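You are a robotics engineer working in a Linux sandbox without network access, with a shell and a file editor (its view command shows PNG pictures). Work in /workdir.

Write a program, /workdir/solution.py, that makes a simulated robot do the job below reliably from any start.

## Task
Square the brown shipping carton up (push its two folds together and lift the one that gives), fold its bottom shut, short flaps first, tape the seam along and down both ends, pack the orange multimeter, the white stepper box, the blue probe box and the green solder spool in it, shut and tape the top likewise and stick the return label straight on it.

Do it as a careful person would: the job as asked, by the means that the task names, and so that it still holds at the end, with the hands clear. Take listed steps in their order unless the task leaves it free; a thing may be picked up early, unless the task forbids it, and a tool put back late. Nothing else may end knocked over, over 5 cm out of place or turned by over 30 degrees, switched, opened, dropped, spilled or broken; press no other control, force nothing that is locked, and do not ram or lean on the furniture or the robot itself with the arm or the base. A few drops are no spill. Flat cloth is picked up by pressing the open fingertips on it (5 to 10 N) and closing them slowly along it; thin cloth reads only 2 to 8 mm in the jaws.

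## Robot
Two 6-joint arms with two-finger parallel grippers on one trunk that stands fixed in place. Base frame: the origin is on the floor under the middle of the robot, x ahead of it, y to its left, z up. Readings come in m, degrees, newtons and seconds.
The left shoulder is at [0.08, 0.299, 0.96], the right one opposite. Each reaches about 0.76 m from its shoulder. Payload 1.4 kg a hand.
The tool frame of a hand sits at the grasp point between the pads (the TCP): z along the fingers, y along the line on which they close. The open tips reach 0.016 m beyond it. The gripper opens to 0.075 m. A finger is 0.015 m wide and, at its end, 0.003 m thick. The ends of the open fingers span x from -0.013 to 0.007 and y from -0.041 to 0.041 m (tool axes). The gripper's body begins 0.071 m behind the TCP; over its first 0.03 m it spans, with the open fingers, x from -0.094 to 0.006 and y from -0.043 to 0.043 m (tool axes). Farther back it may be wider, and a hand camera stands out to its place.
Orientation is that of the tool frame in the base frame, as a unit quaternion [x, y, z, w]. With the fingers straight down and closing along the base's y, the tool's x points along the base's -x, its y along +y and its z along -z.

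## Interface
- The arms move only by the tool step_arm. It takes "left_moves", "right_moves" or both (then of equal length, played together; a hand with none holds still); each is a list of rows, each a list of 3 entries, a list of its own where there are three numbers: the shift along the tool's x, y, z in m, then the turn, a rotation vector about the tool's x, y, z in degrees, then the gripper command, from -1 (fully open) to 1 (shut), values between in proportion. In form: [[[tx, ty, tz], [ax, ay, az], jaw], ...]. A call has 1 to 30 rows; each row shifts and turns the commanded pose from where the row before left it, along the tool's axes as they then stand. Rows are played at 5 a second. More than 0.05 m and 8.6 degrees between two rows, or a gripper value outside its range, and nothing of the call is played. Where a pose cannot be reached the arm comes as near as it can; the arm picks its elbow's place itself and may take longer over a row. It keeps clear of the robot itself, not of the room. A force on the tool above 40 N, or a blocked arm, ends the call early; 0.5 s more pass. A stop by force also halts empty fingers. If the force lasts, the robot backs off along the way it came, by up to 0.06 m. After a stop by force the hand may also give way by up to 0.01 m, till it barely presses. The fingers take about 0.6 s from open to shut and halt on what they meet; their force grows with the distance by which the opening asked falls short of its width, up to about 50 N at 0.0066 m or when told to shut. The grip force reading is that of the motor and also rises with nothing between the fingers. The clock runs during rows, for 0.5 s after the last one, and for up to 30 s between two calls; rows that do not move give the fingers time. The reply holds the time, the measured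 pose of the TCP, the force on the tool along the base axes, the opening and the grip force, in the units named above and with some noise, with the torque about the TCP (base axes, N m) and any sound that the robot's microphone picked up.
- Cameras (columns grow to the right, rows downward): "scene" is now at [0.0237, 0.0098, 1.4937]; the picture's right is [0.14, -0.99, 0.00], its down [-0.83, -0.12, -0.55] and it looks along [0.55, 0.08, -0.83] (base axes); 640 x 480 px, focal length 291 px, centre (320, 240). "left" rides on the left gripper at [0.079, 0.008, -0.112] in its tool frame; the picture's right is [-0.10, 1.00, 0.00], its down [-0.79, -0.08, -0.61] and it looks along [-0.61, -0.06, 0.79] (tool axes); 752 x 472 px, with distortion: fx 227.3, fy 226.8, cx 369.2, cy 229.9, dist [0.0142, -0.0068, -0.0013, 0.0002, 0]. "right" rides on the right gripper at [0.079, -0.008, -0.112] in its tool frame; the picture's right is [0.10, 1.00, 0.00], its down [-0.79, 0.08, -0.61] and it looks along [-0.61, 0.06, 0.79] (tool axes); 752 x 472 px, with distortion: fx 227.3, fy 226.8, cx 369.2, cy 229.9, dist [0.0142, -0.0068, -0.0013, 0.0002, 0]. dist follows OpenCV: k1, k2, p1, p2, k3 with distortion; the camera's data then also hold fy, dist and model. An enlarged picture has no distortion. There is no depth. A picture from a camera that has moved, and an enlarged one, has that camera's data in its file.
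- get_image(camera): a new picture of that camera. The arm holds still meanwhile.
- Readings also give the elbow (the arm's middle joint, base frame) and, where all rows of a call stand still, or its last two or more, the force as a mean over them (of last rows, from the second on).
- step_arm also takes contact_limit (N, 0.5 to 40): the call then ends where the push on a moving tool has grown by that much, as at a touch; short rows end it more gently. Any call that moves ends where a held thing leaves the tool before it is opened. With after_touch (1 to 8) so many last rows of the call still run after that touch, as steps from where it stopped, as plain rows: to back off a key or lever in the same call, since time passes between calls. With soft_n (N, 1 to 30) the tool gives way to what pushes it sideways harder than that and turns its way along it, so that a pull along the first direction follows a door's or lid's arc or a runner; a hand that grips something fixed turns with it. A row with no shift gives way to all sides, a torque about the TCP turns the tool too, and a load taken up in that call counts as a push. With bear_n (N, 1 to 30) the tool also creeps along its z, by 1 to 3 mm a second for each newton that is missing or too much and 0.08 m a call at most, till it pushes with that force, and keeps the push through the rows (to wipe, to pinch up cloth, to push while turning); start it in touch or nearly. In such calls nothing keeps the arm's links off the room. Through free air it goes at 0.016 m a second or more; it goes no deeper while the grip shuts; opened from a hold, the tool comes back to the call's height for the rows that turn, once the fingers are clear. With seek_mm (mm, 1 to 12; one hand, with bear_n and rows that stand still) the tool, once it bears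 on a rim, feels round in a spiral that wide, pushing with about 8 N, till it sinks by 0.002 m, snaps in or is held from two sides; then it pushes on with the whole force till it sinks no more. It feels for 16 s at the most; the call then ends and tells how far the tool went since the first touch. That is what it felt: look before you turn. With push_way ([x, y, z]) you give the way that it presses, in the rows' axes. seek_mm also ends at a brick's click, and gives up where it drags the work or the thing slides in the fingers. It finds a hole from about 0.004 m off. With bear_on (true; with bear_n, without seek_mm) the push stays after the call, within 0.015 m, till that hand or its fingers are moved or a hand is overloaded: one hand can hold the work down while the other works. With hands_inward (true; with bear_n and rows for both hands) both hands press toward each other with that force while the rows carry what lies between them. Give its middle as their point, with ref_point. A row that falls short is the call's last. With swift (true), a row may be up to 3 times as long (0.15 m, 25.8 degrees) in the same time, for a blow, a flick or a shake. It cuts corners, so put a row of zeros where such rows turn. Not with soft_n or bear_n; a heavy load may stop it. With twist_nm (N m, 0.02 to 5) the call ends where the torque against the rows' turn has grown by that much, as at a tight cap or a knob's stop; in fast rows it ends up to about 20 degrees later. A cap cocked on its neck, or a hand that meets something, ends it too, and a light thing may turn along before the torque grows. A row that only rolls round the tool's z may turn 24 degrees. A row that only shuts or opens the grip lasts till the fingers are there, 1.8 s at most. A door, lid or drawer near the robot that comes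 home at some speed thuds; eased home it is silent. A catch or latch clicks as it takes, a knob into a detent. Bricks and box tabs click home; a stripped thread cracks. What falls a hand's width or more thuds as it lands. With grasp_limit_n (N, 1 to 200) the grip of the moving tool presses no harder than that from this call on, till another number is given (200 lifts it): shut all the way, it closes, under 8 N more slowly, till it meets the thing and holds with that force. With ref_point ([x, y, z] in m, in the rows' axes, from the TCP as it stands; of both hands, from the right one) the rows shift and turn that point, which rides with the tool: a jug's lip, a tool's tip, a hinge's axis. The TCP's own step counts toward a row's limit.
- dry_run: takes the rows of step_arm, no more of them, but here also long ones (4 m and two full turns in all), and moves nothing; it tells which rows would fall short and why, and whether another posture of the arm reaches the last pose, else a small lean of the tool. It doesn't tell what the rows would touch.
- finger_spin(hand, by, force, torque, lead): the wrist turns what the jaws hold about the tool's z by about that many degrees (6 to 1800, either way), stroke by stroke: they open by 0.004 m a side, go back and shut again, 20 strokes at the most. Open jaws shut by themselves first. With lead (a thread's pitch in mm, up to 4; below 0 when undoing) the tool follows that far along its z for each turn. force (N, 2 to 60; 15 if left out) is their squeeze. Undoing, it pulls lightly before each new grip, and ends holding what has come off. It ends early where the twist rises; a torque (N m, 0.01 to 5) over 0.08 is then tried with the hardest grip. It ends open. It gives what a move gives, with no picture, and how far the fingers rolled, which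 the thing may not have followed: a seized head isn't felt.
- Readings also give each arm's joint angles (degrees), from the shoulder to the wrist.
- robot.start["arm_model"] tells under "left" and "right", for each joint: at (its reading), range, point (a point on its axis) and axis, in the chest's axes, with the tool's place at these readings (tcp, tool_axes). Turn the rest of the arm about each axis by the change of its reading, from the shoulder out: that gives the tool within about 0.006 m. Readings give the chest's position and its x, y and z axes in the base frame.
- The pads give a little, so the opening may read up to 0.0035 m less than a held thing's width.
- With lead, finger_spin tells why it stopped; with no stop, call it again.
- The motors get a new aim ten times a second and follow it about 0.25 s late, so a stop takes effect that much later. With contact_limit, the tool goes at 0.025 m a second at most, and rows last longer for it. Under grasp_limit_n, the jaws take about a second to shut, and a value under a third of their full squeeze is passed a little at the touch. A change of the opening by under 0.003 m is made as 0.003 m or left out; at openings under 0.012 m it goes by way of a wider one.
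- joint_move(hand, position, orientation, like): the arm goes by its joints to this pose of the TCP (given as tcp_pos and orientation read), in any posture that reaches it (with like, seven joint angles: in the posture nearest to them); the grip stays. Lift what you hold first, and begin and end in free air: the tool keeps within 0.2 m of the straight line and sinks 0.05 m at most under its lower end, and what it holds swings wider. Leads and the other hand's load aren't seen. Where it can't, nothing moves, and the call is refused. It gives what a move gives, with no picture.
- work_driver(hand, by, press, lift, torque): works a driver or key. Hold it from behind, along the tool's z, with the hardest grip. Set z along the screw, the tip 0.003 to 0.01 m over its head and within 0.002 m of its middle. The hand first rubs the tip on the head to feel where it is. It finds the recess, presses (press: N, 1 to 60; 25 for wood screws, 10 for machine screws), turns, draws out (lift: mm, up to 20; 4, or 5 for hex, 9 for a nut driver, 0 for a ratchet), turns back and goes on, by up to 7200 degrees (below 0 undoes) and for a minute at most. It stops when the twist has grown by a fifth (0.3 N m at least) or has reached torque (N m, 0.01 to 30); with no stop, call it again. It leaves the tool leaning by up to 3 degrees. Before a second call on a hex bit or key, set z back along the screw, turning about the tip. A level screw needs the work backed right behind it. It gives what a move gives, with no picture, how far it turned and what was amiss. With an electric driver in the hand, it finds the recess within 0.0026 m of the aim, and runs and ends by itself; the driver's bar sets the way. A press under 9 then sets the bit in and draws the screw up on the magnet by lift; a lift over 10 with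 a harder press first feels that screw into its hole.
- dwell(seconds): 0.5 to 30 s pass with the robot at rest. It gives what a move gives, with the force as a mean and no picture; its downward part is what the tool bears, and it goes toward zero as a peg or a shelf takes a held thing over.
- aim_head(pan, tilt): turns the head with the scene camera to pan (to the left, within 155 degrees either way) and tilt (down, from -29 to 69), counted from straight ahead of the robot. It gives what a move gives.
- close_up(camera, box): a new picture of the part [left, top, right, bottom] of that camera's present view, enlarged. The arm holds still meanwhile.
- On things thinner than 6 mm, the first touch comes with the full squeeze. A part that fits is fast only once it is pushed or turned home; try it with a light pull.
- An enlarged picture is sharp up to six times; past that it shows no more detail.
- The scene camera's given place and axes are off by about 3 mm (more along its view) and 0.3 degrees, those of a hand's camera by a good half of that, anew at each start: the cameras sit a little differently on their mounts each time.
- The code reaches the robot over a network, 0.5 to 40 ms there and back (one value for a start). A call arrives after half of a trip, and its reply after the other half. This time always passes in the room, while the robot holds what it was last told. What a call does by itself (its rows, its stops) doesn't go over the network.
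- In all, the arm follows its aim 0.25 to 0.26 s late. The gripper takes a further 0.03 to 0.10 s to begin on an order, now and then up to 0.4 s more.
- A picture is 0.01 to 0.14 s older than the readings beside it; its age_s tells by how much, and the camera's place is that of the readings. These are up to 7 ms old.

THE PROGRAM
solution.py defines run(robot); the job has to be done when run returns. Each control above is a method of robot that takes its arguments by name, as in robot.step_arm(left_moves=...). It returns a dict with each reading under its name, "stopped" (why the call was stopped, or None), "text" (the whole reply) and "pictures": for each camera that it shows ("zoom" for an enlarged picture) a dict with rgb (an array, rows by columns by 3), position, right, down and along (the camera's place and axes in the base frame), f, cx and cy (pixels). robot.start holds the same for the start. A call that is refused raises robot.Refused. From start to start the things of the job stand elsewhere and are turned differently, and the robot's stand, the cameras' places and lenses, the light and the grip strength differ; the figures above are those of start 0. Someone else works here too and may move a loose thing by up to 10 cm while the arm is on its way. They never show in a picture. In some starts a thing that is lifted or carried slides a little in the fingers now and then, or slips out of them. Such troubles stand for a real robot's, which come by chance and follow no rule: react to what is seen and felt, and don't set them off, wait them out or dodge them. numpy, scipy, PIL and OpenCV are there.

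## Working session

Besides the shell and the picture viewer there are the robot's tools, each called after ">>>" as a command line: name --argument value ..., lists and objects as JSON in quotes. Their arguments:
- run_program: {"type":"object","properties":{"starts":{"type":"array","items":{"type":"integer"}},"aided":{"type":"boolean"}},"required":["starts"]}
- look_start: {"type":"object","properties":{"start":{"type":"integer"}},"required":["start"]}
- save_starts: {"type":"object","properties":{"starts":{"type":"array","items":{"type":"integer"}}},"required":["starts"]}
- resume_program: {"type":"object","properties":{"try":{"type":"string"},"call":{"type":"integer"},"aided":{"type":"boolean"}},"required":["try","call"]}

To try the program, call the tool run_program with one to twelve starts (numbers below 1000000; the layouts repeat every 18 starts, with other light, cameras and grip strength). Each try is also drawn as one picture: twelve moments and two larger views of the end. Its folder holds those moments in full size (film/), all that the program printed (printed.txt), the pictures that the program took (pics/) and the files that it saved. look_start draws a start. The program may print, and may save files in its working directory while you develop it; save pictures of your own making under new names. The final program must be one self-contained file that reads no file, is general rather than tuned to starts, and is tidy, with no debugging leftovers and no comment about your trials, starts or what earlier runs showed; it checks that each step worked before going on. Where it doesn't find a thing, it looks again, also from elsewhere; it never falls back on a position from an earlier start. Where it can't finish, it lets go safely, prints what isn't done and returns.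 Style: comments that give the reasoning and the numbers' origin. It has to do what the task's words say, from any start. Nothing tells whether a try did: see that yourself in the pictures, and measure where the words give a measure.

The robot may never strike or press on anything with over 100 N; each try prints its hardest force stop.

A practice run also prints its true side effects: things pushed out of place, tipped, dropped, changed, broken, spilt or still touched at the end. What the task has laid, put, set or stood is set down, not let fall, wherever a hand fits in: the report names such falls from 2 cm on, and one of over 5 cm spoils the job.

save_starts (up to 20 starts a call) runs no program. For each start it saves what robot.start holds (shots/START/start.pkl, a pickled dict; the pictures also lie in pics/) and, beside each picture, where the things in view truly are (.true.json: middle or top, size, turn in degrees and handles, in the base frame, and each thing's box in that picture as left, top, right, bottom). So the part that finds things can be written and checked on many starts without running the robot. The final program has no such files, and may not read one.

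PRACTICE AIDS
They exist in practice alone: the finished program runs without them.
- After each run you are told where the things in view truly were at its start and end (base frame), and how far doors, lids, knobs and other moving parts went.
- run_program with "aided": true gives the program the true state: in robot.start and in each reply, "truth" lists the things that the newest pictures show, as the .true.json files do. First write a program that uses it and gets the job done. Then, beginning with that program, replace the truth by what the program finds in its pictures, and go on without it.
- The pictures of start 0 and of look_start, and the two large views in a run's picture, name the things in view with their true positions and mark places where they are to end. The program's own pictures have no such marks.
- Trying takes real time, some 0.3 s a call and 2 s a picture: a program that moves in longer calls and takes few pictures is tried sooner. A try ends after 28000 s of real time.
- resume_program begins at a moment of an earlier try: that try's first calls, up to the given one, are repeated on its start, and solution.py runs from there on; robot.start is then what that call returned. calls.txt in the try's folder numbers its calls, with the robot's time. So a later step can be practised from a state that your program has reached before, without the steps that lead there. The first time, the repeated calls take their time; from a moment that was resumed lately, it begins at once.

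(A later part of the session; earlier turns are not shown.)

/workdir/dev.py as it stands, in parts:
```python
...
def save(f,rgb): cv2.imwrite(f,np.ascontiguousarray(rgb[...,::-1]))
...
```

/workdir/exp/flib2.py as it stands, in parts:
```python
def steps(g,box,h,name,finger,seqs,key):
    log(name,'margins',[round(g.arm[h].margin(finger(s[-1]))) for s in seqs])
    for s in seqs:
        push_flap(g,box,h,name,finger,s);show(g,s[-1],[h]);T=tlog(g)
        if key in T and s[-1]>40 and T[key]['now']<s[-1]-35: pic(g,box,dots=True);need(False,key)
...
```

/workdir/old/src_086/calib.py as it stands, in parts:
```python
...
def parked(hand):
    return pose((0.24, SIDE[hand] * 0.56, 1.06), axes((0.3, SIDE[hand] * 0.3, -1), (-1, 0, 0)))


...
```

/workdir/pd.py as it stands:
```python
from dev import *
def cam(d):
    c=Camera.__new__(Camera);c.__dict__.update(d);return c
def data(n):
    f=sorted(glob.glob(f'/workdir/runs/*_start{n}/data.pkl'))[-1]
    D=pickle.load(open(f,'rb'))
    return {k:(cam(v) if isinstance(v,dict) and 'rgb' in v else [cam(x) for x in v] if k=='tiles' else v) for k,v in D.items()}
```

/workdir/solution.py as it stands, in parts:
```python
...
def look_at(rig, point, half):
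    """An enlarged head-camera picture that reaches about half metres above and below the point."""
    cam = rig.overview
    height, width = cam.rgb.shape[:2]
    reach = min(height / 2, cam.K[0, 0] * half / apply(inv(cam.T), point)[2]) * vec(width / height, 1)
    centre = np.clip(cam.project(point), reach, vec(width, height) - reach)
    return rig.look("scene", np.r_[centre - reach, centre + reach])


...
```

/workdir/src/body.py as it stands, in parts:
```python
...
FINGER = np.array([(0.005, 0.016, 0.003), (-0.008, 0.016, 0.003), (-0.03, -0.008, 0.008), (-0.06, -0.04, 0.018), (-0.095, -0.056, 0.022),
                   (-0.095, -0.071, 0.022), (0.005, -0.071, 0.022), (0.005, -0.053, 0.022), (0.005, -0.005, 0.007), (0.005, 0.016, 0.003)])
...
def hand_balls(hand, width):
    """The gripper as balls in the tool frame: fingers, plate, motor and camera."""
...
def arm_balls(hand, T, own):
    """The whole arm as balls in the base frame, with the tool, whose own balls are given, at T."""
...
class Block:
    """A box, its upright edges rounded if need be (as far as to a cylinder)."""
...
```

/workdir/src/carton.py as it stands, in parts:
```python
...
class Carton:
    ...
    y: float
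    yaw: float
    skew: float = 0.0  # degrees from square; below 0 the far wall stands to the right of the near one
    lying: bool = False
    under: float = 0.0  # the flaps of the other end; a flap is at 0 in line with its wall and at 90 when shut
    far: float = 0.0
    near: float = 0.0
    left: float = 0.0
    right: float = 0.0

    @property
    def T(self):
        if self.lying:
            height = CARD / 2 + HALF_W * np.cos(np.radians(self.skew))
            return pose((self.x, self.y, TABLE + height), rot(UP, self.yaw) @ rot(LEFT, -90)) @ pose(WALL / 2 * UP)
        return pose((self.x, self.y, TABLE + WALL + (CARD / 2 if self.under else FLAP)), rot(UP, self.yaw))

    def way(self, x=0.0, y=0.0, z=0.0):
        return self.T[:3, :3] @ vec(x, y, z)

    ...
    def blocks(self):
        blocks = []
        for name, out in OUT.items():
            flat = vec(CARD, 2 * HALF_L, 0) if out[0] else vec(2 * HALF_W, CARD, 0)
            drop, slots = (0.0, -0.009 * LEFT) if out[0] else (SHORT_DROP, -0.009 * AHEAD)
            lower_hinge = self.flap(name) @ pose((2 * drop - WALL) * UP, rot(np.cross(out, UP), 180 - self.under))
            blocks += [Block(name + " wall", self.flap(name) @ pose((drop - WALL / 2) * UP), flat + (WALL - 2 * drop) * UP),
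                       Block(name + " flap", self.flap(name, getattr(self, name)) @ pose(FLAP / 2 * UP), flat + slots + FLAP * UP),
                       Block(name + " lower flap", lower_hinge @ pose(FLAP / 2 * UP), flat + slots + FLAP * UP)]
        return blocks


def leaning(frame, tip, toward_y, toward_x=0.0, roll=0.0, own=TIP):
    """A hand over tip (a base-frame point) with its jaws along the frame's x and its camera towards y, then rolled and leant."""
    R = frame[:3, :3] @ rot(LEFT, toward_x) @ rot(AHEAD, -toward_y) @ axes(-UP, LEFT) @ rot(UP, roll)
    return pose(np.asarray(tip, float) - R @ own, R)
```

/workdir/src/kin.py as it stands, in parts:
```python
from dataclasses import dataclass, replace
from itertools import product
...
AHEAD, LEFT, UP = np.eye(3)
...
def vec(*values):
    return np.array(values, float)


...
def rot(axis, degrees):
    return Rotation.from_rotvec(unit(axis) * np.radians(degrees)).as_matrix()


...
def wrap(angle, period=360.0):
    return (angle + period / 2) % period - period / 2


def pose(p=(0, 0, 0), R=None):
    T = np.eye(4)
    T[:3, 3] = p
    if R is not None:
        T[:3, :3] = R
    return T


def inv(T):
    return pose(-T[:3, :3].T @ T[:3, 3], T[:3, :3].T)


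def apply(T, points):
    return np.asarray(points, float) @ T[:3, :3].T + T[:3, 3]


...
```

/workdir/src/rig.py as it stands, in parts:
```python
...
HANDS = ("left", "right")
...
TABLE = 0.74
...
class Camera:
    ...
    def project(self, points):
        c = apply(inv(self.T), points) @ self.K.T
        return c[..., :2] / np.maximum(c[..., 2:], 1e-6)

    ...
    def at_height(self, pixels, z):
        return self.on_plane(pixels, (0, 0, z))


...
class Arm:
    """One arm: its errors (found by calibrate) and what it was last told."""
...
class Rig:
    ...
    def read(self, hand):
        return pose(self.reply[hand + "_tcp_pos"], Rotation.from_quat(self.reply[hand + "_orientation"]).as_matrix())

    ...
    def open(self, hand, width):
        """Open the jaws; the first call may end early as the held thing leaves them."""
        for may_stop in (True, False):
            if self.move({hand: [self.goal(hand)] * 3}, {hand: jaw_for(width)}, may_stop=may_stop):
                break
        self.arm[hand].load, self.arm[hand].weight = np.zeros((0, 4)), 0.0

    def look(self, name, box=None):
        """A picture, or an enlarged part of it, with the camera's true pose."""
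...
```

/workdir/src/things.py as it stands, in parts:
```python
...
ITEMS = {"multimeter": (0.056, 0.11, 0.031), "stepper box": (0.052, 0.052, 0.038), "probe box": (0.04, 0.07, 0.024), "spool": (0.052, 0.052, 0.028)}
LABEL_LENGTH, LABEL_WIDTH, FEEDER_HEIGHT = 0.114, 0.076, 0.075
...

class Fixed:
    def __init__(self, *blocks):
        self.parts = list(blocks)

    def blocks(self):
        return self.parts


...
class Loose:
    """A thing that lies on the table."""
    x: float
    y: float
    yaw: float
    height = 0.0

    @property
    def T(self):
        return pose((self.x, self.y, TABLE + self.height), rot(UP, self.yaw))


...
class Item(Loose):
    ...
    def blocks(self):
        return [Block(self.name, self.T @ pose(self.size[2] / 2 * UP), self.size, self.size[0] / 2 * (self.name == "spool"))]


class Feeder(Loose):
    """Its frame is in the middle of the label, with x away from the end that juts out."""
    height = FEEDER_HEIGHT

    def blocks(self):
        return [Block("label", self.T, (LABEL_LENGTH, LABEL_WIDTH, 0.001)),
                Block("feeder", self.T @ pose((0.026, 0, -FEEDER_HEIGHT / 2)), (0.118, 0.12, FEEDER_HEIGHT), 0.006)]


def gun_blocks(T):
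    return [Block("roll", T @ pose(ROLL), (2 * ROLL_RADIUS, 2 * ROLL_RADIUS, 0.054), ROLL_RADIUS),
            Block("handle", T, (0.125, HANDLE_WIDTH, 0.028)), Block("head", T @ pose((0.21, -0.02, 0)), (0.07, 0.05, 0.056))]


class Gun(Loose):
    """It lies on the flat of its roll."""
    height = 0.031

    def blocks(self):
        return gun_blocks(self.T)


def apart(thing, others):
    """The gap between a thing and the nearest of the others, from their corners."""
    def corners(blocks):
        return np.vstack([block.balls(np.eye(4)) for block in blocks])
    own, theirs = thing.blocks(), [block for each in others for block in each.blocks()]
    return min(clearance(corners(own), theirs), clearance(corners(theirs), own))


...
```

View /workdir/pics/m.png

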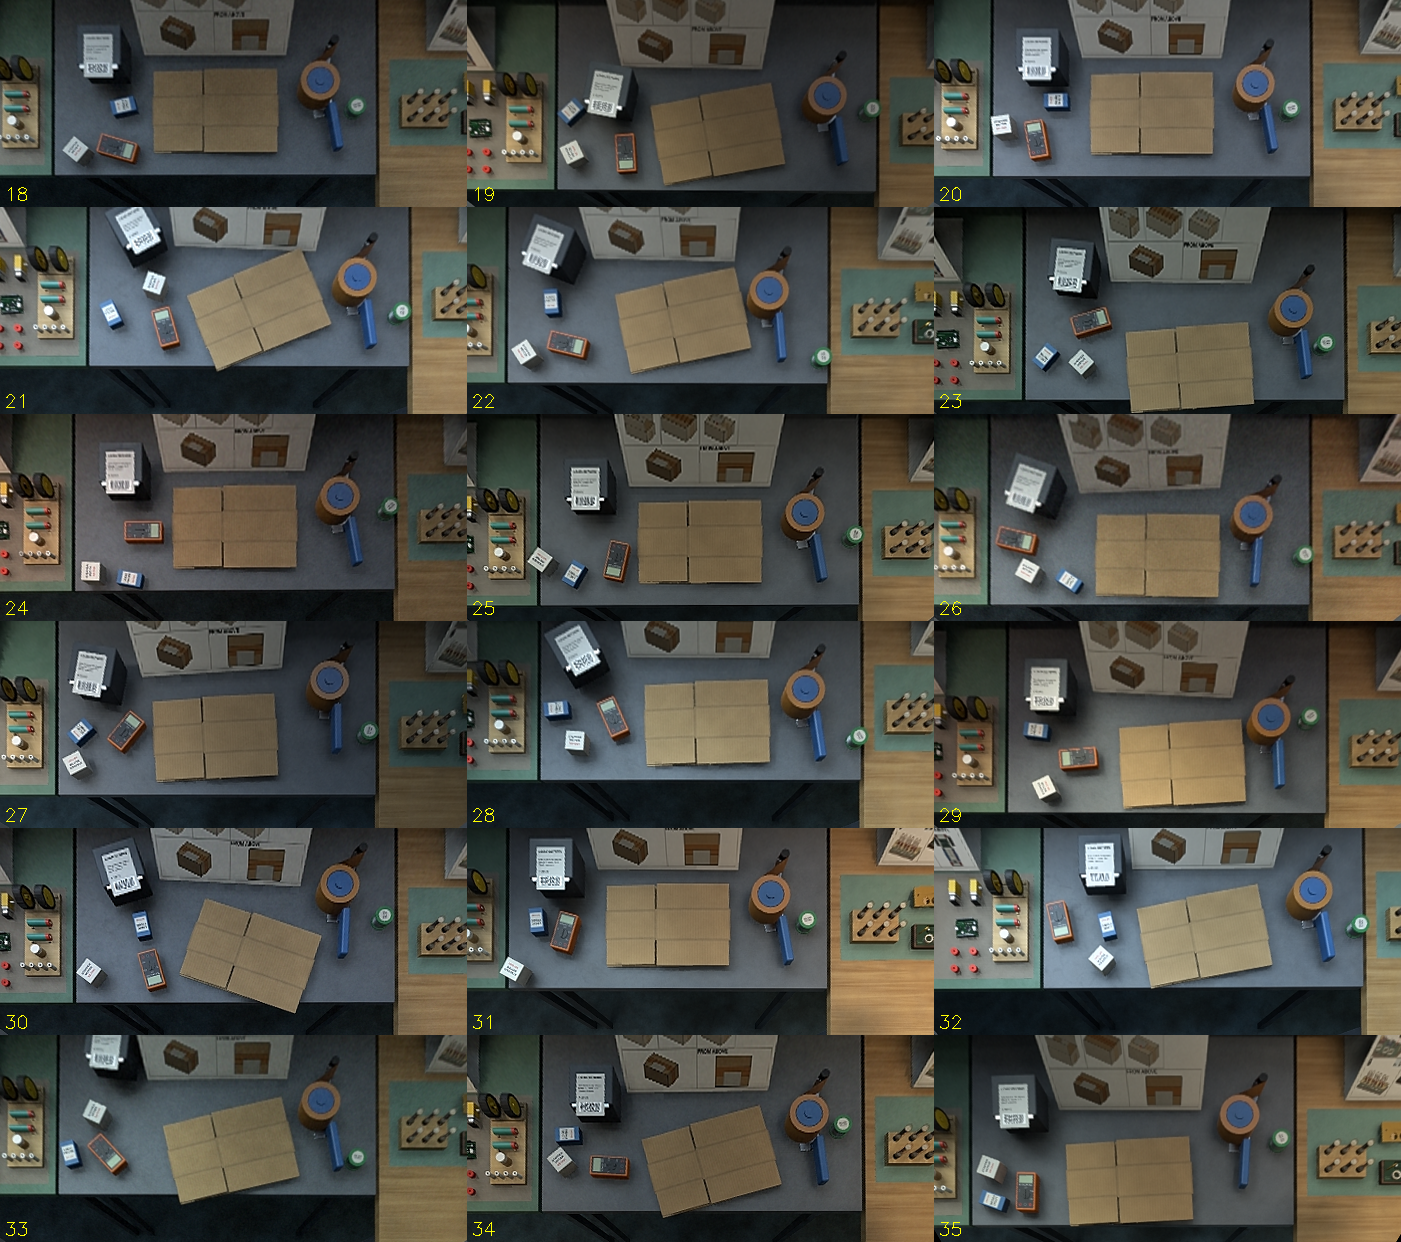

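```bash
cd /workdir && python3 - <<'E'
from pd import *
rows=[]
for k in ('orange multimeter','white stepper box','blue probe box','green solder spool','return label','blue tape gun'):
    r=[]
    for n in (18,19,21,24,25,26,32):
        im=data(n)[k].rgb
        im=im[100:380,180:460] if k not in('return label','blue tape gun') else im[20:460,100:540]
        r.append(cv2.resize(im,(220,220),interpolation=cv2.INTER_AREA))
    rows.append(np.hstack(r))
save('pics/m.png',np.vstack(rows))
E
```

```text
(no output)
```

View /workdir/pics/m.png

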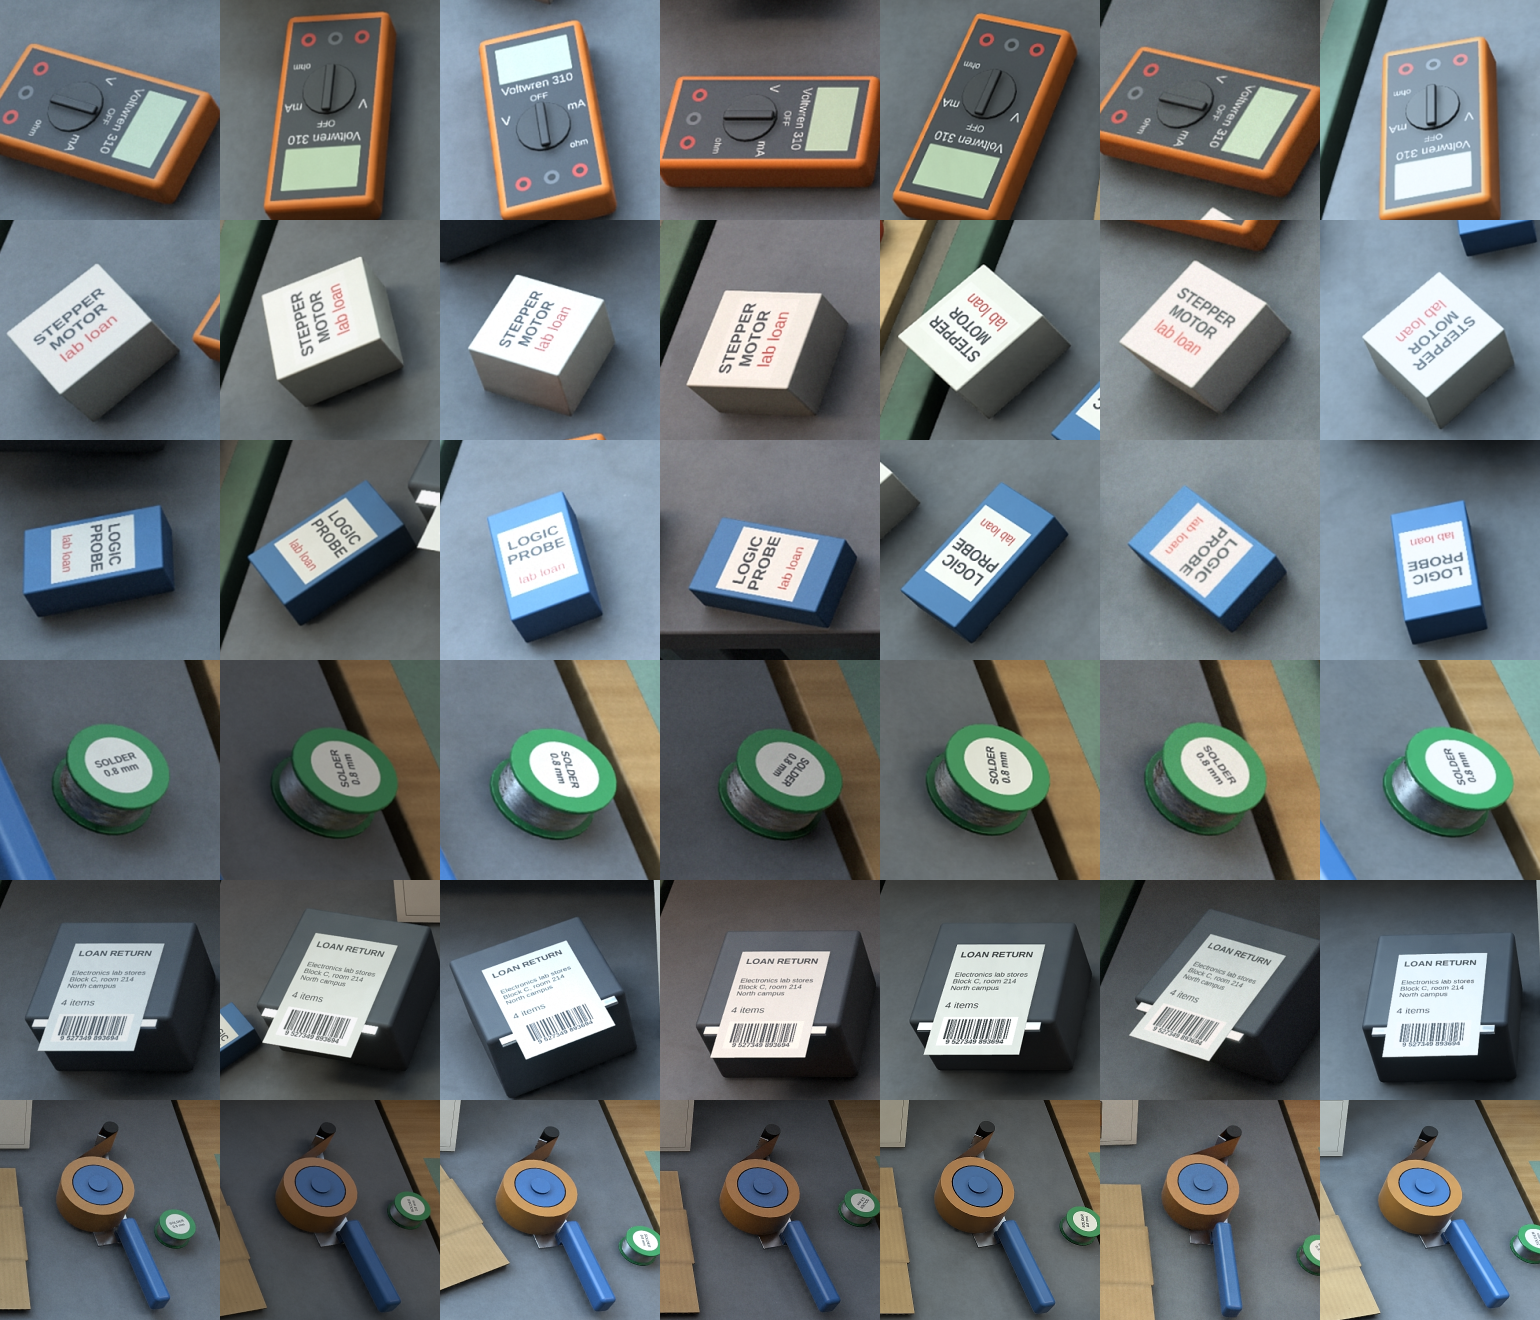

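```bash
cd /workdir && python3 - <<'E'
from pd import *
def own(c,t,z,hx,hy,res,dyaw=0,off=(0,0)):
    R=rot(UP,t['yaw']+dyaw);xs=np.arange(hx,-hx,-res);ys=np.arange(hy,-hy,-res)
    P=np.stack([*np.meshgrid(xs+off[0],ys+off[1],indexing='ij'),np.zeros((len(xs),len(ys)))],-1)@R.T+vec(*t['centre'][:2],0.74+z)
    uv=c.project(P).astype(np.float32);return cv2.remap(c.rgb,uv[...,0],uv[...,1],cv2.INTER_CUBIC)
def ruled(im,hx,hy,res):
    im=im.copy()
    for k in range(-20,21):
        r=int(round((hx-k*0.01)/res));c=int(round((hy-k*0.01)/res))
        cv2.line(im,(0,r),(8 if k else 25,r),(255,255,0),1);cv2.line(im,(c,0),(c,8 if k else 25),(255,255,0),1)
    return im
D=data(27);out=[]
for k,z in (('orange multimeter',0.027),('blue probe box',0.024),('green solder spool',0.028),('white stepper box',0.038)):
    out.append(ruled(own(D[k],D['truth'][k],z,0.07,0.045,0.00025),0.07,0.045,0.00025))
a=np.hstack(out)
D=data(28);k='blue tape gun';g=ruled(own(D[k],D['truth'][k],0.058,0.08,0.18,0.00025,90),0.08,0.18,0.00025)
save('pics/m.png',cv2.resize(np.vstack([a,g[:,:a.shape[1]]]),None,fx=.8,fy=.8,interpolation=cv2.INTER_AREA))
D=data(18);c=D['overview']
# leaflet corners in the picture
print(c.project([(0.753-0.0965,0.05+0.21,0.74),(0.753-0.0965,0.05-0.21,0.74)]),[c.project((0.753+dx,0.26,1.005)) for dx in (-0.0965,-0.05,0,0.05)])
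E
```

```text
[[246.7492 229.5317]
 [365.2562 229.4906]] [array([226.823 , 168.9448]), array([230.1117, 158.6779]), array([233.3986, 148.4167]), array([236.4537, 138.8791])]
```

View /workdir/pics/m.png

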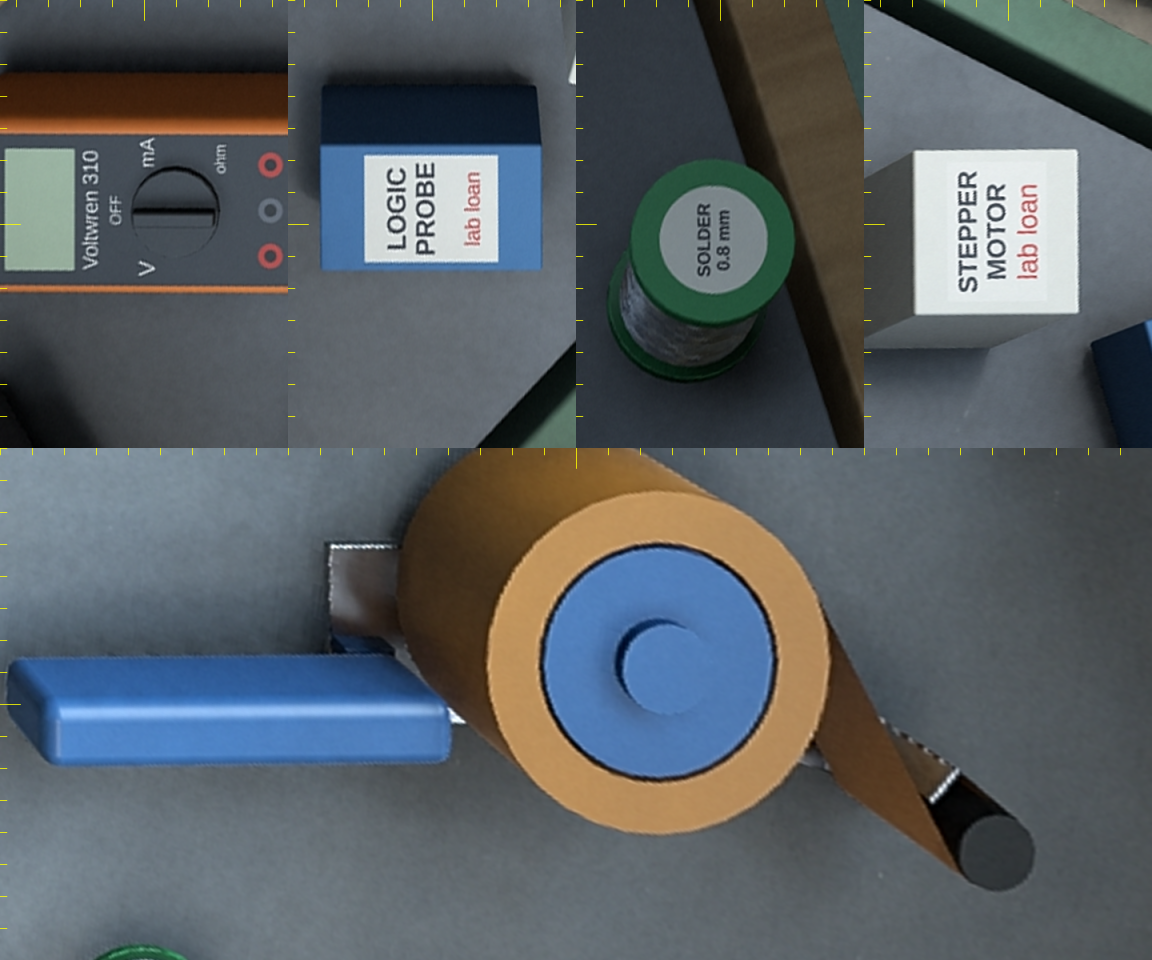

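```bash
cd /workdir && python3 - <<'E'
import re
t=open('src/things.py').read()
t=t.replace('''class Fixed:''','''def patch(T, height, length, width, rounding=0.0):
    return Block("patch", T @ pose(height * UP), (length, width, 0), rounding)


class Fixed:''')
t=t.replace('''    """A thing that lies on the table."""''','''    """A thing that lies on the table. Its marks, painted in their order, show where it has its colour (1) or not (0)."""''')
t=t.replace('''self.size[0] / 2 * (self.name == "spool"))]
''','''self.size[0] / 2 * (self.name == "spool"))]

    @property
    def colour(self):
        return {"multimeter": "orange", "stepper box": "white", "probe box": "blue", "spool": "green"}[self.name]

    @property
    def turns(self):
        """It looks the same when turned by this much."""
        return {"multimeter": 180, "stepper box": 90, "probe box": 180, "spool": 0}[self.name]

    def marks(self):
        T, (length, width, height) = self.T, self.size
        if self.name == "multimeter":
            return [(Block("case", T @ pose(0.0135 * UP), (length, width, 0.023), 0.005), 1), (patch(T, 0.027, 0.047, 0.101), 0)]
        if self.name == "probe box":
            return [(self.blocks()[0], 1), (patch(T, height, 0.034, 0.042), 0)]
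        if self.name == "spool":
            return [(patch(T, 0.002, length, width, length / 2), 1), (Block("wire", T @ pose(height / 2 * UP), (0.045, 0.045, 0.024), 0.0225), 0),
                    (patch(T, height, length, width, length / 2), 1), (patch(T, height, 0.034, 0.034, 0.017), 0)]
        return [(patch(T, height, length, width), 1)]
''')
t=t.replace('''    height = FEEDER_HEIGHT
''','''    height, colour, turns = FEEDER_HEIGHT, "white", 180

    def marks(self):
        return [(patch(self.T, 0, LABEL_LENGTH, LABEL_WIDTH), 1)]
''')
t=t.replace('''class Gun(Loose):
    """It lies on the flat of its roll."""
    height = 0.031
''','''def gun_marks(T):
    roll, handle, _ = gun_blocks(T)
    return [(handle, 1), (roll, 0), (patch(roll.T, 0.025, 0.073, 0.073, 0.0365), 1)]


class Gun(Loose):
    """It lies on the flat of its roll."""
    height, colour, turns = 0.031, "blue", 360

    def marks(self):
        return gun_marks(self.T)
''')
t=t.replace('''def apart(''','''class Leaflet(Loose):
    """A board that leans back by 28 degrees; its frame is in the middle of its foot."""
    colour, turns = "white", 360

    def blocks(self):
        return [Block("leaflet", self.T @ pose(R=rot(LEFT, 28)) @ pose((0.002, 0, 0.15)), (0.004, 0.42, 0.3)), Block("prop", self.T @ pose((0.1, 0, 0.01)), (0.19, 0.42, 0.02))]

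    def marks(self):
        return [(self.blocks()[0], 1)]


def apart(''')
open('src/things.py','w').write(t)
t=open('src/carton.py').read()
t=t.replace('''    right: float = 0.0

''','''    right: float = 0.0
    colour, turns = "card", 180

''')
t=t.replace('''        return blocks

''','''        return blocks

    def marks(self):
        return [(block, 1) for block in self.blocks()]

''')
open('src/carton.py','w').write(t)
E
cat > src/sight.py <<'E'
from calib import *


def grown(mask, pixels):
    return cv2.dilate(mask.astype(np.uint8), cv2.getStructuringElement(cv2.MORPH_ELLIPSE, (2 * pixels + 1,) * 2)) > 0


def closed(image, pixels):
    return cv2.morphologyEx(image.astype(np.float32), cv2.MORPH_CLOSE, np.ones((2 * pixels + 1,) * 2, np.uint8))


def outline(cam, points):
    return cv2.convexHull(np.round(16 * np.clip(cam.project(points), -5000, 5000)).astype(np.int32))


def painted(cam, marks):
    mask = np.zeros(cam.rgb.shape[:2], np.uint8)
    for block, value in marks:
        cv2.fillConvexPoly(mask, outline(cam, block.corners()), value, cv2.LINE_8, 4)
    return mask > 0


def drawn(cam, thing):
    """Where the thing shows its colour; the slots between the carton's flaps are filled in."""
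    mask = painted(cam, thing.marks())
    return closed(mask, 7) > 0 if thing.colour == "card" else mask


def in_view(rig, cam):
    """The pixels that no arm, and nothing in a hand, hides."""
    mask = np.ones(cam.rgb.shape[:2], np.uint8)
    for hand in HANDS:
        T, width, load = rig.at(hand), rig.width(hand), rig.arm[hand].load
        balls = arm_balls(hand, T, hand_balls(hand, width))
        depth = apply(inv(cam.T), balls[:, :3])[:, 2]
        shown = (depth > 0.1) & (np.linalg.norm(cam.T[:3, 3] - T[:3, 3]) > 0.15)
        for centre, radius in zip(cam.project(balls[shown, :3]), (cam.K[0, 0] * (balls[:, 3] + 0.012) / depth)[shown]):
            cv2.circle(mask, tuple(np.round(centre).astype(int).tolist()), int(radius), 0, -1)
        fingers = [[(x + grow, side * (width / 2 + out), z + abs(grow)) for x, z, thick in FINGER for out in (-0.002, thick + 0.003) for grow in (-0.002, 0.002)] for side in (1, -1)]
        plate = list(product((-0.096, 0.008), (-0.046, 0.046), (-0.066, -0.09)))
        for part in fingers + [plate] + [load[:, :3]] * bool(len(load)):
            if apply(inv(cam.T) @ T, part)[:, 2].min() > 0.01:
                cv2.fillConvexPoly(mask, outline(cam, apply(T, part)), 0, cv2.LINE_8, 4)
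    return mask > 0


def look_at(rig, point, half):
    """An enlarged head-camera picture that reaches about half metres above and below the point."""
    cam = rig.overview
    height, width = cam.rgb.shape[:2]
    reach = min(height / 2, cam.K[0, 0] * half / apply(inv(cam.T), point)[2]) * vec(width / height, 1)
    centre = np.clip(cam.project(point), reach, vec(width, height) - reach)
    return rig.look("scene", np.r_[centre - reach, centre + reach])


def carried_over(image, source, cam):
    """An image of one camera as another one in the same place sees it."""
    H = cam.K @ cam.T[:3, :3].T @ source.T[:3, :3] @ np.linalg.inv(source.K)
    return cv2.warpPerspective(image.astype(np.float32), H, cam.rgb.shape[1::-1])


def top_view(cam, centre, half, scale):
    """The picture as if the camera looked straight down, scale metres to a pixel at centre: a thing then keeps its
    size and shape wherever it lies. half is the reach along x and y."""
    view = copy(cam)
    view.T = pose(cam.T[:3, 3], np.column_stack([-LEFT, -AHEAD, -UP]))
    view.K = np.diag([(cam.T[2, 3] - centre[2]) / scale] * 2 + [1.0])
    size = np.round(2 * np.broadcast_to(half, 2)[::-1] / scale).astype(int)
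    view.K[:2, 2] = size / 2 - view.project(centre)
    view.rgb = np.empty((size[1], size[0], 3))
    view.rgb = carried_over(cam.rgb, cam, view)
    return view


def tint(rig, cam, colour, scale):
    """How much of the colour each pixel has: about 0 for the bare table and 1 for a thing of that colour."""
    red, green, blue = np.moveaxis(cv2.GaussianBlur(cam.rgb.astype(np.float32), (0, 0), 1.0) / rig.grey.astype(np.float32), -1, 0)
    total = red + green + blue + 0.15
    if colour == "white":
        return closed(np.minimum(np.minimum(red, green), blue), max(2, round(0.003 / scale))) - 1
    if colour == "card":
        # The card's dark cut edges have no colour of their own.
        card = red - blue > 0.125 * total
        return closed(card | (grown(card, 10) & (total < 0.72 * closed(total, 5))), 7)
    return np.clip({"orange": (red - blue) / 0.45, "blue": (blue - red) / 0.3, "green": (green - np.maximum(red, blue)) / 0.15}[colour] / total, 0, 1.2)


def search(view, tinted, known, guess, yaws, allowed):
    """The place and turn at which the thing's picture correlates best with the known pixels of a top view.
    allowed(x, y) tells where its frame may be."""
    anchor = np.round(view.project(guess.T[:3, 3])).astype(int)
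    pixels = np.dstack(np.meshgrid(*map(np.arange, tinted.shape[::-1])))
    shifts = view.at_height(pixels, guess.T[2, 3]) - view.at_height(anchor, guess.T[2, 3])
    possible = allowed(guess.x + shifts[..., 0], guess.y + shifts[..., 1])
    weight = known.astype(np.float32)
    best = (-np.inf, guess)
    for yaw in yaws:
        shape = drawn(view, replace(guess, yaw=yaw))
        # The thing itself and a rim round it, a fifth as wide as it is.
        around = grown(closed(shape, 25) > 0, int(np.clip(0.2 * np.sqrt(shape.sum()), 5, 12)))
        around[anchor[1], anchor[0]] = True
        left, top, width, height = cv2.boundingRect(around.astype(np.uint8))

        def summed(image, kernel):
            kernel = kernel[top:top + height, left:left + width].astype(np.float32)
            return cv2.filter2D(image, -1, kernel, anchor=(int(anchor[0] - left), int(anchor[1] - top)), borderType=cv2.BORDER_CONSTANT)

        count = summed(weight, around) + 1
        share, mean = summed(weight, shape) / count, summed(weight * tinted, around) / count
        # The small constants keep a faint pattern, or a few pixels of one, from scoring well.
        spread = np.maximum(summed(weight * tinted ** 2, around) / count - mean ** 2, 0) + 0.02
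        score = (summed(weight * tinted, shape) / count - share * mean) / np.sqrt(spread * (np.abs(share * (1 - share)) + 0.01))
        score = np.where(possible, score * np.abs(count / around.sum()) ** 0.3, -1)
        at = np.unravel_index(score.argmax(), score.shape)
        if score[at] > best[0]:
            best = (score[at], replace(guess, x=guess.x + shifts[at][0], y=guess.y + shifts[at][1], yaw=float(yaw)))
    return best[1]


def fit(cam, seen, known, guess, steps, blurs):
    """Change the guess's fields (by about their steps at a time) until its picture covers the seen pixels."""
    size = (seen.shape[1] // 2, seen.shape[0] // 2)

    def soft(mask, blur):
        return cv2.GaussianBlur(cv2.resize((mask * known).astype(np.float32), size, interpolation=cv2.INTER_AREA), (0, 0), blur / 2).ravel()

    def model(x):
        return replace(guess, **{name: getattr(guess, name) + step * value for (name, step), value in zip(steps.items(), x)})

    x = np.zeros(len(steps))
    for blur in blurs:
        target = soft(seen, blur)
        for _ in range(6):
            present = soft(drawn(cam, model(x)), blur)
            slope = np.array([soft(drawn(cam, model(x + e)), blur) - present for e in np.eye(len(x))])
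            normal = slope @ slope.T
            change = np.linalg.solve(normal + (0.002 * normal.max() + 1e-6) * np.eye(len(x)), slope @ (target - present))
            x += np.clip(change, -blur, blur)
            if np.abs(change).max() < 0.03 * blur:
                break
    return model(x)


def rims(shape, band):
    """The pixels about band inside an outline, and those as far outside."""
    depth = cv2.distanceTransform(np.uint8(shape), cv2.DIST_L2, 3) - cv2.distanceTransform(np.uint8(~shape), cv2.DIST_L2, 3)
    return [np.abs(depth - side * band) < band / 2 for side in (1, -1)]


def agreement(shape, seen, known, band):
    """The share of the inner rim that is seen, less that of the outer rim; 0 if most of the outline is hidden."""
    inside, outside = rims(shape, band)
    if min((inside & known).sum() / (inside.sum() + 1), (outside & known).sum() / (outside.sum() + 1)) < 0.25:
        return 0.0
    return float(seen[inside & known].mean() - seen[outside & known].mean())
E
cat > src/find.py <<'E'
from sight import *

# Someone may move a thing by 0.1 m.
MOVED_BY = 0.125
PLACE = dict(x=0.002, y=0.002, yaw=1.5)


def hidden_by_others(rig, view, name):
    return painted(view, [(block, 1) for thing in ("carton", "gun") if thing != name and thing in rig.world for block in rig.world[thing].blocks()])


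def spot(rig, cam, name, guess, half, allowed, turn=180):
    """Look for a thing in a picture, within half (along x and y) of the guess and turned by up to turn from it.
    Gives it with the agreement of its outline."""
    free = in_view(rig, cam)

    def prepared(thing, half, scale):
        top = max(block.corners()[:, 2].max() for block, _ in thing.marks())
        view = top_view(cam, (thing.x, thing.y, min(top, TABLE + FEEDER_HEIGHT)), half, scale)
        known = carried_over(free, cam, view) > 0.99
        return view, tint(rig, view, thing.colour, scale), ~grown(~known | hidden_by_others(rig, view, name), 3)

    reach = 0.02 + max(np.linalg.norm(block.corners()[:, :2] - (guess.x, guess.y), axis=1).max() for block, _ in guess.marks())
    turn = min(turn, guess.turns / 2)
    thing = search(*prepared(guess, np.add(half, reach), 0.002), guess, guess.yaw + np.linspace(-turn, turn, 1 + 2 * int(turn / 9)), allowed)
    view, tinted, known = prepared(thing, reach, 0.0008)
    shape = drawn(view, thing)
    known &= grown(shape, 14)
    inside, outside = [tinted[part & known] for part in (shape, ~shape)]
    if min(len(inside), len(outside)) < 100 or np.median(inside) - np.median(outside) < 0.3:
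        return thing, 0.0
    seen = tinted > (np.median(inside) + np.median(outside)) / 2
    thing = fit(view, seen, known, thing, PLACE, (8, 4, 2))
    return thing, agreement(drawn(view, thing), seen, known, 3)


def near(thing):
    return lambda x, y: np.hypot(x - thing.x, y - thing.y) < MOVED_BY


def survey_table(rig):
    """The table's colour and its edges, from the head camera's whole view."""
    view = top_view(rig.overview, (0.45, 0, TABLE), (0.3, 0.75), 0.002)
    x, y = [view.at_height(np.outer(np.arange(count), way), TABLE)[:, axis] for axis, count, way in ((0, len(view.rgb), (0, 1)), (1, view.rgb.shape[1], (1, 0)))]
    # The bluer half of what lies before the robot is nearly all table.
    pixels = view.rgb[(x > 0.38) & (x < 0.62)][:, np.abs(y - 0.04) < 0.42].reshape(-1, 3)
    blueness = pixels[:, 2] / (pixels.sum(1) + 1)
    rig.grey = np.median(pixels[blueness > np.median(blueness)], axis=0)
    light = np.minimum((view.rgb / rig.grey).min(-1), 0.7)
    # The floor before the table is dark, and so are the gaps between it and the benches on either side.
    across = np.median(light[:, np.abs(y) < 0.4], axis=1)
    rig.table_edge = x[3:-3][np.argmax((across[:-6] - across[6:]) * (x[3:-3] < 0.45))]
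    along = np.percentile(light[(x > rig.table_edge + 0.02) & (x < rig.table_edge + 0.35)], 75, axis=0)[None]
    gap = (closed(along, 8) - along)[0]
    rig.table_sides = [y[np.argmax(gap * (np.abs(side * y - 0.48) < 0.16))] for side in (-1, 1)]
E
sed -i 's/^from dataclasses import dataclass, replace/from copy import copy\nfrom dataclasses import dataclass, replace/' src/kin.py
cat > tf1.py <<'E'
from pd import *
from find import *
import time
NAMES={'multimeter':'orange multimeter','stepper box':'white stepper box','probe box':'blue probe box','spool':'green solder spool','feeder':'return label','gun':'blue tape gun','leaflet':'carton leaflet'}
class Still:
    def __init__(s,D):
        s.overview=D['overview'];s.arm={h:Arm(h,parked(h)) for h in HANDS};s.world={}
    def at(s,h): return parked(h)
    def width(s,h): return 0.075
def true(T,name):
    t=T.get(NAMES[name])
    if t is None: return None
    if name=='gun': return Gun(*t['handles'][0][:2],t['yaw'])
    if name=='feeder': return Feeder(*t['centre'][:2],t['yaw']+90)
    if name=='leaflet': return Leaflet(*(vec(*t['centre'])+rot(UP,t['yaw']+90)@vec(-0.0965,0,0))[:2],t['yaw']+90)
    return Item(*t['centre'][:2],t['yaw'],name,ITEMS[name])
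if __name__=='__main__':
  for n in range(18,36):
    D=data(n);g=Still(D);survey_table(g);t0=time.time()
    o=f'{n} e{g.table_edge:.3f} s{g.table_sides[0]:.2f},{g.table_sides[1]:.2f} '
    on=lambda x,y:(x>g.table_edge)&(y>g.table_sides[0])&(y<g.table_sides[1])&(x<0.8)
    for name in NAMES:
        y=-0.3 if name in('gun','spool') else 0.05 if name=='leaflet' else 0.36
        guess={'gun':Gun,'feeder':Feeder,'leaflet':Leaflet}[name](0.52+0.1*(name=='leaflet'),y,0) if name not in ITEMS else Item(0.52,y,0,name,ITEMS[name])
        c=D['tiles'][2 if y<0 else 1 if y<0.1 else 0]
        th,a=spot(g,c,name,guess,(0.25,0.3),on,15 if name=='leaflet' else 180);t=true(D['truth'],name)
        o+=f'| {name[:2]} {a:.2f} '+(f'{1000*(th.x-t.x):.0f},{1000*(th.y-t.y):.0f},{wrap(th.yaw-t.yaw,th.turns or 1):.0f}' if t else '-')
    print(o,f'{time.time()-t0:.0f}s')
E
python3 tf1.py
```

```text
18 e0.292 s-0.43,0.54 | mu 0.97 -5,6,-0| st 1.00 -5,7,1| pr 0.94 -4,6,1| sp 0.94 -4,4,-0| fe 0.96 -4,7,0| gu 0.90 2,5,0| le 0.00 -185,-7,0 5s
19 e0.244 s-0.53,0.43 | mu 0.84 -2,-1,-0| st 0.98 0,-1,-1| pr 0.84 1,-1,1| sp 0.00 -8,-4,0| fe 0.95 -1,-1,0| gu 0.85 -0,6,0| le 0.00 -348,221,1 5s
20 e0.288 s-0.43,0.53 | mu 0.73 -9,-4,0| st 0.97 -10,-6,-0| pr 0.89 -10,-5,1| sp 0.97 -12,2,0| fe 0.91 -12,-5,-0| gu 0.80 -7,3,0| le 0.00 -207,-20,0 5s
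21 e0.340 s-0.53,0.44 | mu 0.90 -6,3,-0| st 1.00 -7,2,-1| pr 0.97 -7,3,1| sp 0.83 -8,4,0| fe 0.94 -7,3,0| gu 0.82 -2,6,-0| le 0.85 -3,2,1 6s
22 e0.294 s-0.39,0.58 | mu 0.81 -7,-1,-1| st 1.00 -7,-1,-1| pr 0.83 -7,-2,1| sp 0.95 -10,0,-0| fe 0.95 -8,-2,-0| gu 0.83 -3,1,0| le 0.00 - 5s
23 e0.246 s-0.53,0.43 | mu 0.92 -10,-2,-0| st 1.00 -9,-3,-1| pr 1.00 -10,-3,-1| sp 0.00 -16,-6,0| fe 0.95 -10,-3,-0| gu 0.82 -4,1,0| le 0.00 -211,-38,1 5s
24 e0.288 s-0.49,0.48 | mu 0.70 -10,-2,1| st 0.97 -12,-3,0| pr 0.99 -11,-3,0| sp 0.93 -7,-1,0| fe 0.96 -12,-2,0| gu 0.86 -2,-0,1| le 0.00 -203,-19,0 5s
25 e0.244 s-0.48,0.49 | mu 0.93 -6,2,-0| st 1.00 -5,1,-0| pr 0.99 -5,2,-0| sp 0.93 -4,6,-0| fe 0.96 -5,2,0| gu 0.86 1,6,0| le 0.00 -211,-14,0 5s
26 e0.244 s-0.43,0.54 | mu 0.79 -2,2,0| st 0.88 -1,1,-0| pr 0.00 -2,2,0| sp 0.94 -3,5,-0| fe 0.95 -3,1,-0| gu 0.81 3,4,1| le 0.00 -217,-32,13 5s
27 e0.296 s-0.43,0.53 | mu 0.86 -2,-2,-0| st 0.98 -2,-4,0| pr 0.90 -3,-3,2| sp 0.97 -4,4,-0| fe 0.95 -4,-4,0| gu 0.78 0,4,0| le 0.00 -200,-16,-4 5s
28 e0.340 s-0.49,0.49 | mu 0.95 -7,0,0| st 0.99 -7,1,0| pr 0.91 -7,1,0| sp 0.88 -7,0,-0| fe 0.94 -7,-0,-0| gu 0.83 -2,2,1| le 0.97 - 5s
29 e0.248 s-0.48,0.48 | mu 0.71 -6,0,1| st 0.16 162,25,-18| pr 0.84 -6,-2,-1| sp 0.95 -9,5,0| fe 0.94 -8,-1,0| gu 0.78 -3,6,-0| le 0.00 -354,-57,3 6s
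30 e0.302 s-0.49,0.48 | mu 0.88 -4,-5,0| st 0.99 -5,-6,-0| pr 0.96 -5,-6,1| sp 0.92 -6,-3,-0| fe 0.95 -6,-6,1| gu 0.77 0,-2,1| le 0.00 -191,-36,3 6s
31 e0.336 s-0.39,0.58 | mu 0.76 -11,-3,1| st 0.99 -11,-3,-0| pr 0.94 -12,-3,1| sp 0.95 -14,1,0| fe 0.95 -13,-4,0| gu 0.85 -8,2,-0| le 0.89 - 6s
32 e0.344 s-0.59,0.38 | mu 0.81 -11,-6,1| st 1.00 -10,-5,0| pr 0.98 -11,-6,-0| sp 0.00 -7,-13,0| fe 0.96 -13,-5,1| gu 0.83 -1,-3,1| le 0.00 - 6s
33 e0.344 s-0.43,0.53 | mu 0.87 -9,-3,0| st 0.97 -11,-6,-0| pr 0.88 -9,-4,1| sp 0.92 -11,3,-0| fe 0.94 -13,-5,-0| gu 0.74 -6,4,0| le 0.63 - 6s
34 e0.288 s-0.49,0.48 | mu 0.77 -9,-2,0| st 1.00 -10,-4,0| pr 0.92 -9,-4,0| sp 0.94 -10,-3,-0| fe 0.96 -10,-3,-0| gu 0.89 -4,-1,1| le 0.00 -201,-39,-1 6s
35 e0.248 s-0.38,0.59 | mu 0.97 -2,6,1| st 1.00 -0,7,0| pr 0.00 -1,7,0| sp 0.94 1,3,-0| fe 0.95 1,7,0| gu 0.88 8,3,0| le 0.00 -343,-64,0 6s
```

```bash
cd /workdir && grep -n "gun" exp/e3[0-9].py exp/e4[0-6].py old/src_086/*.py | grep -n -i "handles\|0.0794\|G *=\|ROLLER *=\|ROLL" | cut -c1-230 | head -12; ls exp | tr '\n' ' '
```

```text
boxlib.py boxlib2.py e1.py e10.py e11.py e12.py e13.py e14.py e15.py e16.py e17.py e18.py e19.py e2.py e20.py e21.py e22.py e23.py e24.py e25.py e26.py e27.py e28.py e29.py e3.py e30.py e31.py e32.py e33.py e34.py e35.py e36.py e37.py e37_ok.py e38.py e39.py e4.py e40.py e41.py e42.py e43.py e44.py e45.py e46.py e47.py e5.py e6.py e7.py e8.py e9.py flib.py flib2.py flib3.py gunlib.py lb.py pk.py sqlib.py tlib.py tn.py tp.py 
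```

```bash
cd /workdir && grep -n "0.0794\|handles\|ROLLER *=\|ROLL *=\|0\.229\|0\.123" exp/gunlib.py exp/tp.py exp/e3*.py exp/e4*.py exp/e2*.py | cut -c1-260 | head -12
```

```text
exp/gunlib.py:1:ROLLER=vec(0.229,-0.033,0)
```

```bash
cd /workdir && head -30 exp/gunlib.py | cut -c1-240; grep -n "gun_frame\|true_gun\|tgun" exp/*.py | cut -c1-200 | head -8
```

```text
ROLLER=vec(0.229,-0.033,0)
COM=vec(0.11,0.01,0)
def grasp(tau,u,side,w=-0.005):
    t=np.radians(tau)
    return pose((u,0,w),axes((np.sin(t),0,-np.cos(t)),(side,0,0)))
def gun_at(p,d,psi):
    s,c=np.sin(np.radians(psi)),np.cos(np.radians(psi))
    u=-UP*c+d*s;v=-d*c-UP*s;R=np.column_stack([u,v,np.cross(u,v)])
    return pose(p-R@ROLLER,R)
def raised(T,h): return pose((0,0,h))@T
def take(g,G,gr,W):
    T=G@gr;a=g.arm['right']
    g.swing('right',raised(T,0.09));g.reach({'right':raised(T,0.04)},{'right':jaw_for(0.048)});g.reach({'right':T})
    g.grip('right',SHUT);g.grip('right',SHUT);show(g,'gripped',['right'])
    a.weight,a.weight_at=W,apply(inv(gr),COM)
    g.move({'right':raised(T,0.04)},speed=0.008)
def put(g,G,gr):
    T=G@gr;a=g.arm['right']
    g.reach({'right':raised(T,0.03)},speed=0.02);g.reach({'right':raised(T,0.002)},speed=0.008)
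    a.weight=0;g.move({'right':[T]*3})
    g.grip('right',jaw_for(0.048));g.move({'right':raised(T,0.09)})
def felt(g,h):
    """force that the tool exerts at push_at, from the joints' deflection"""
    a=g.arm[h];q=a.joints_for(a.goal);miss=q-a.joints_for(g.at(h))
    J=np.array([joint_torques(h,q,a.push_at,e) for e in np.eye(3)]).T/STIFFNESS[:,None]
    return a.push+np.linalg.lstsq(J/DEAD_BAND[:,None],miss/DEAD_BAND,rcond=None)[0]
```

```bash
cd /workdir && grep -n "G0*=pose\|G[0-9]*=" exp/e2[5-9].py exp/e3*.py exp/e4*.py exp/tp.py | cut -c1-220 | head -12
```

```text
exp/e28.py:27:    G=pose((0.4297,-0.288,0.771),rot(UP,10));A=grasp(0,0.02,-1);B=grasp(15,0.04,1)
exp/e28.py:29:    G2=pose((0.36,-0.38,0.771),rot(UP,62))
exp/e31.py:4:    G=pose((0.4297,-0.288,0.771),rot(UP,10))
exp/e31.py:6:    G2=pose((0.36,-0.38,0.771),rot(UP,62))
exp/e32.py:18:    G2=pose((0.36,-0.38,0.771),rot(UP,62));g.move({'right':[shifted(g.goal('right'),0.04*UP),raised(G2@B,0.25),raised(G2@B,0.06)]});put(g,G2,B)
exp/e42.py:11:    G2=pose((0.36,-0.38,0.771),rot(UP,62))
exp/e43.py:21:    G2=pose((0.36,-0.38,0.771),rot(UP,62));g.move({'right':[shifted(g.goal('right'),0.04*UP),raised(G2@B,0.25),raised(G2@B,0.06)]});put(g,G2,B)
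exp/tp.py:4:    G=pose((0.4297,-0.288,0.771),rot(UP,10))
exp/tp.py:6:    G2=pose((0.36,-0.38,0.771),rot(UP,62))
```

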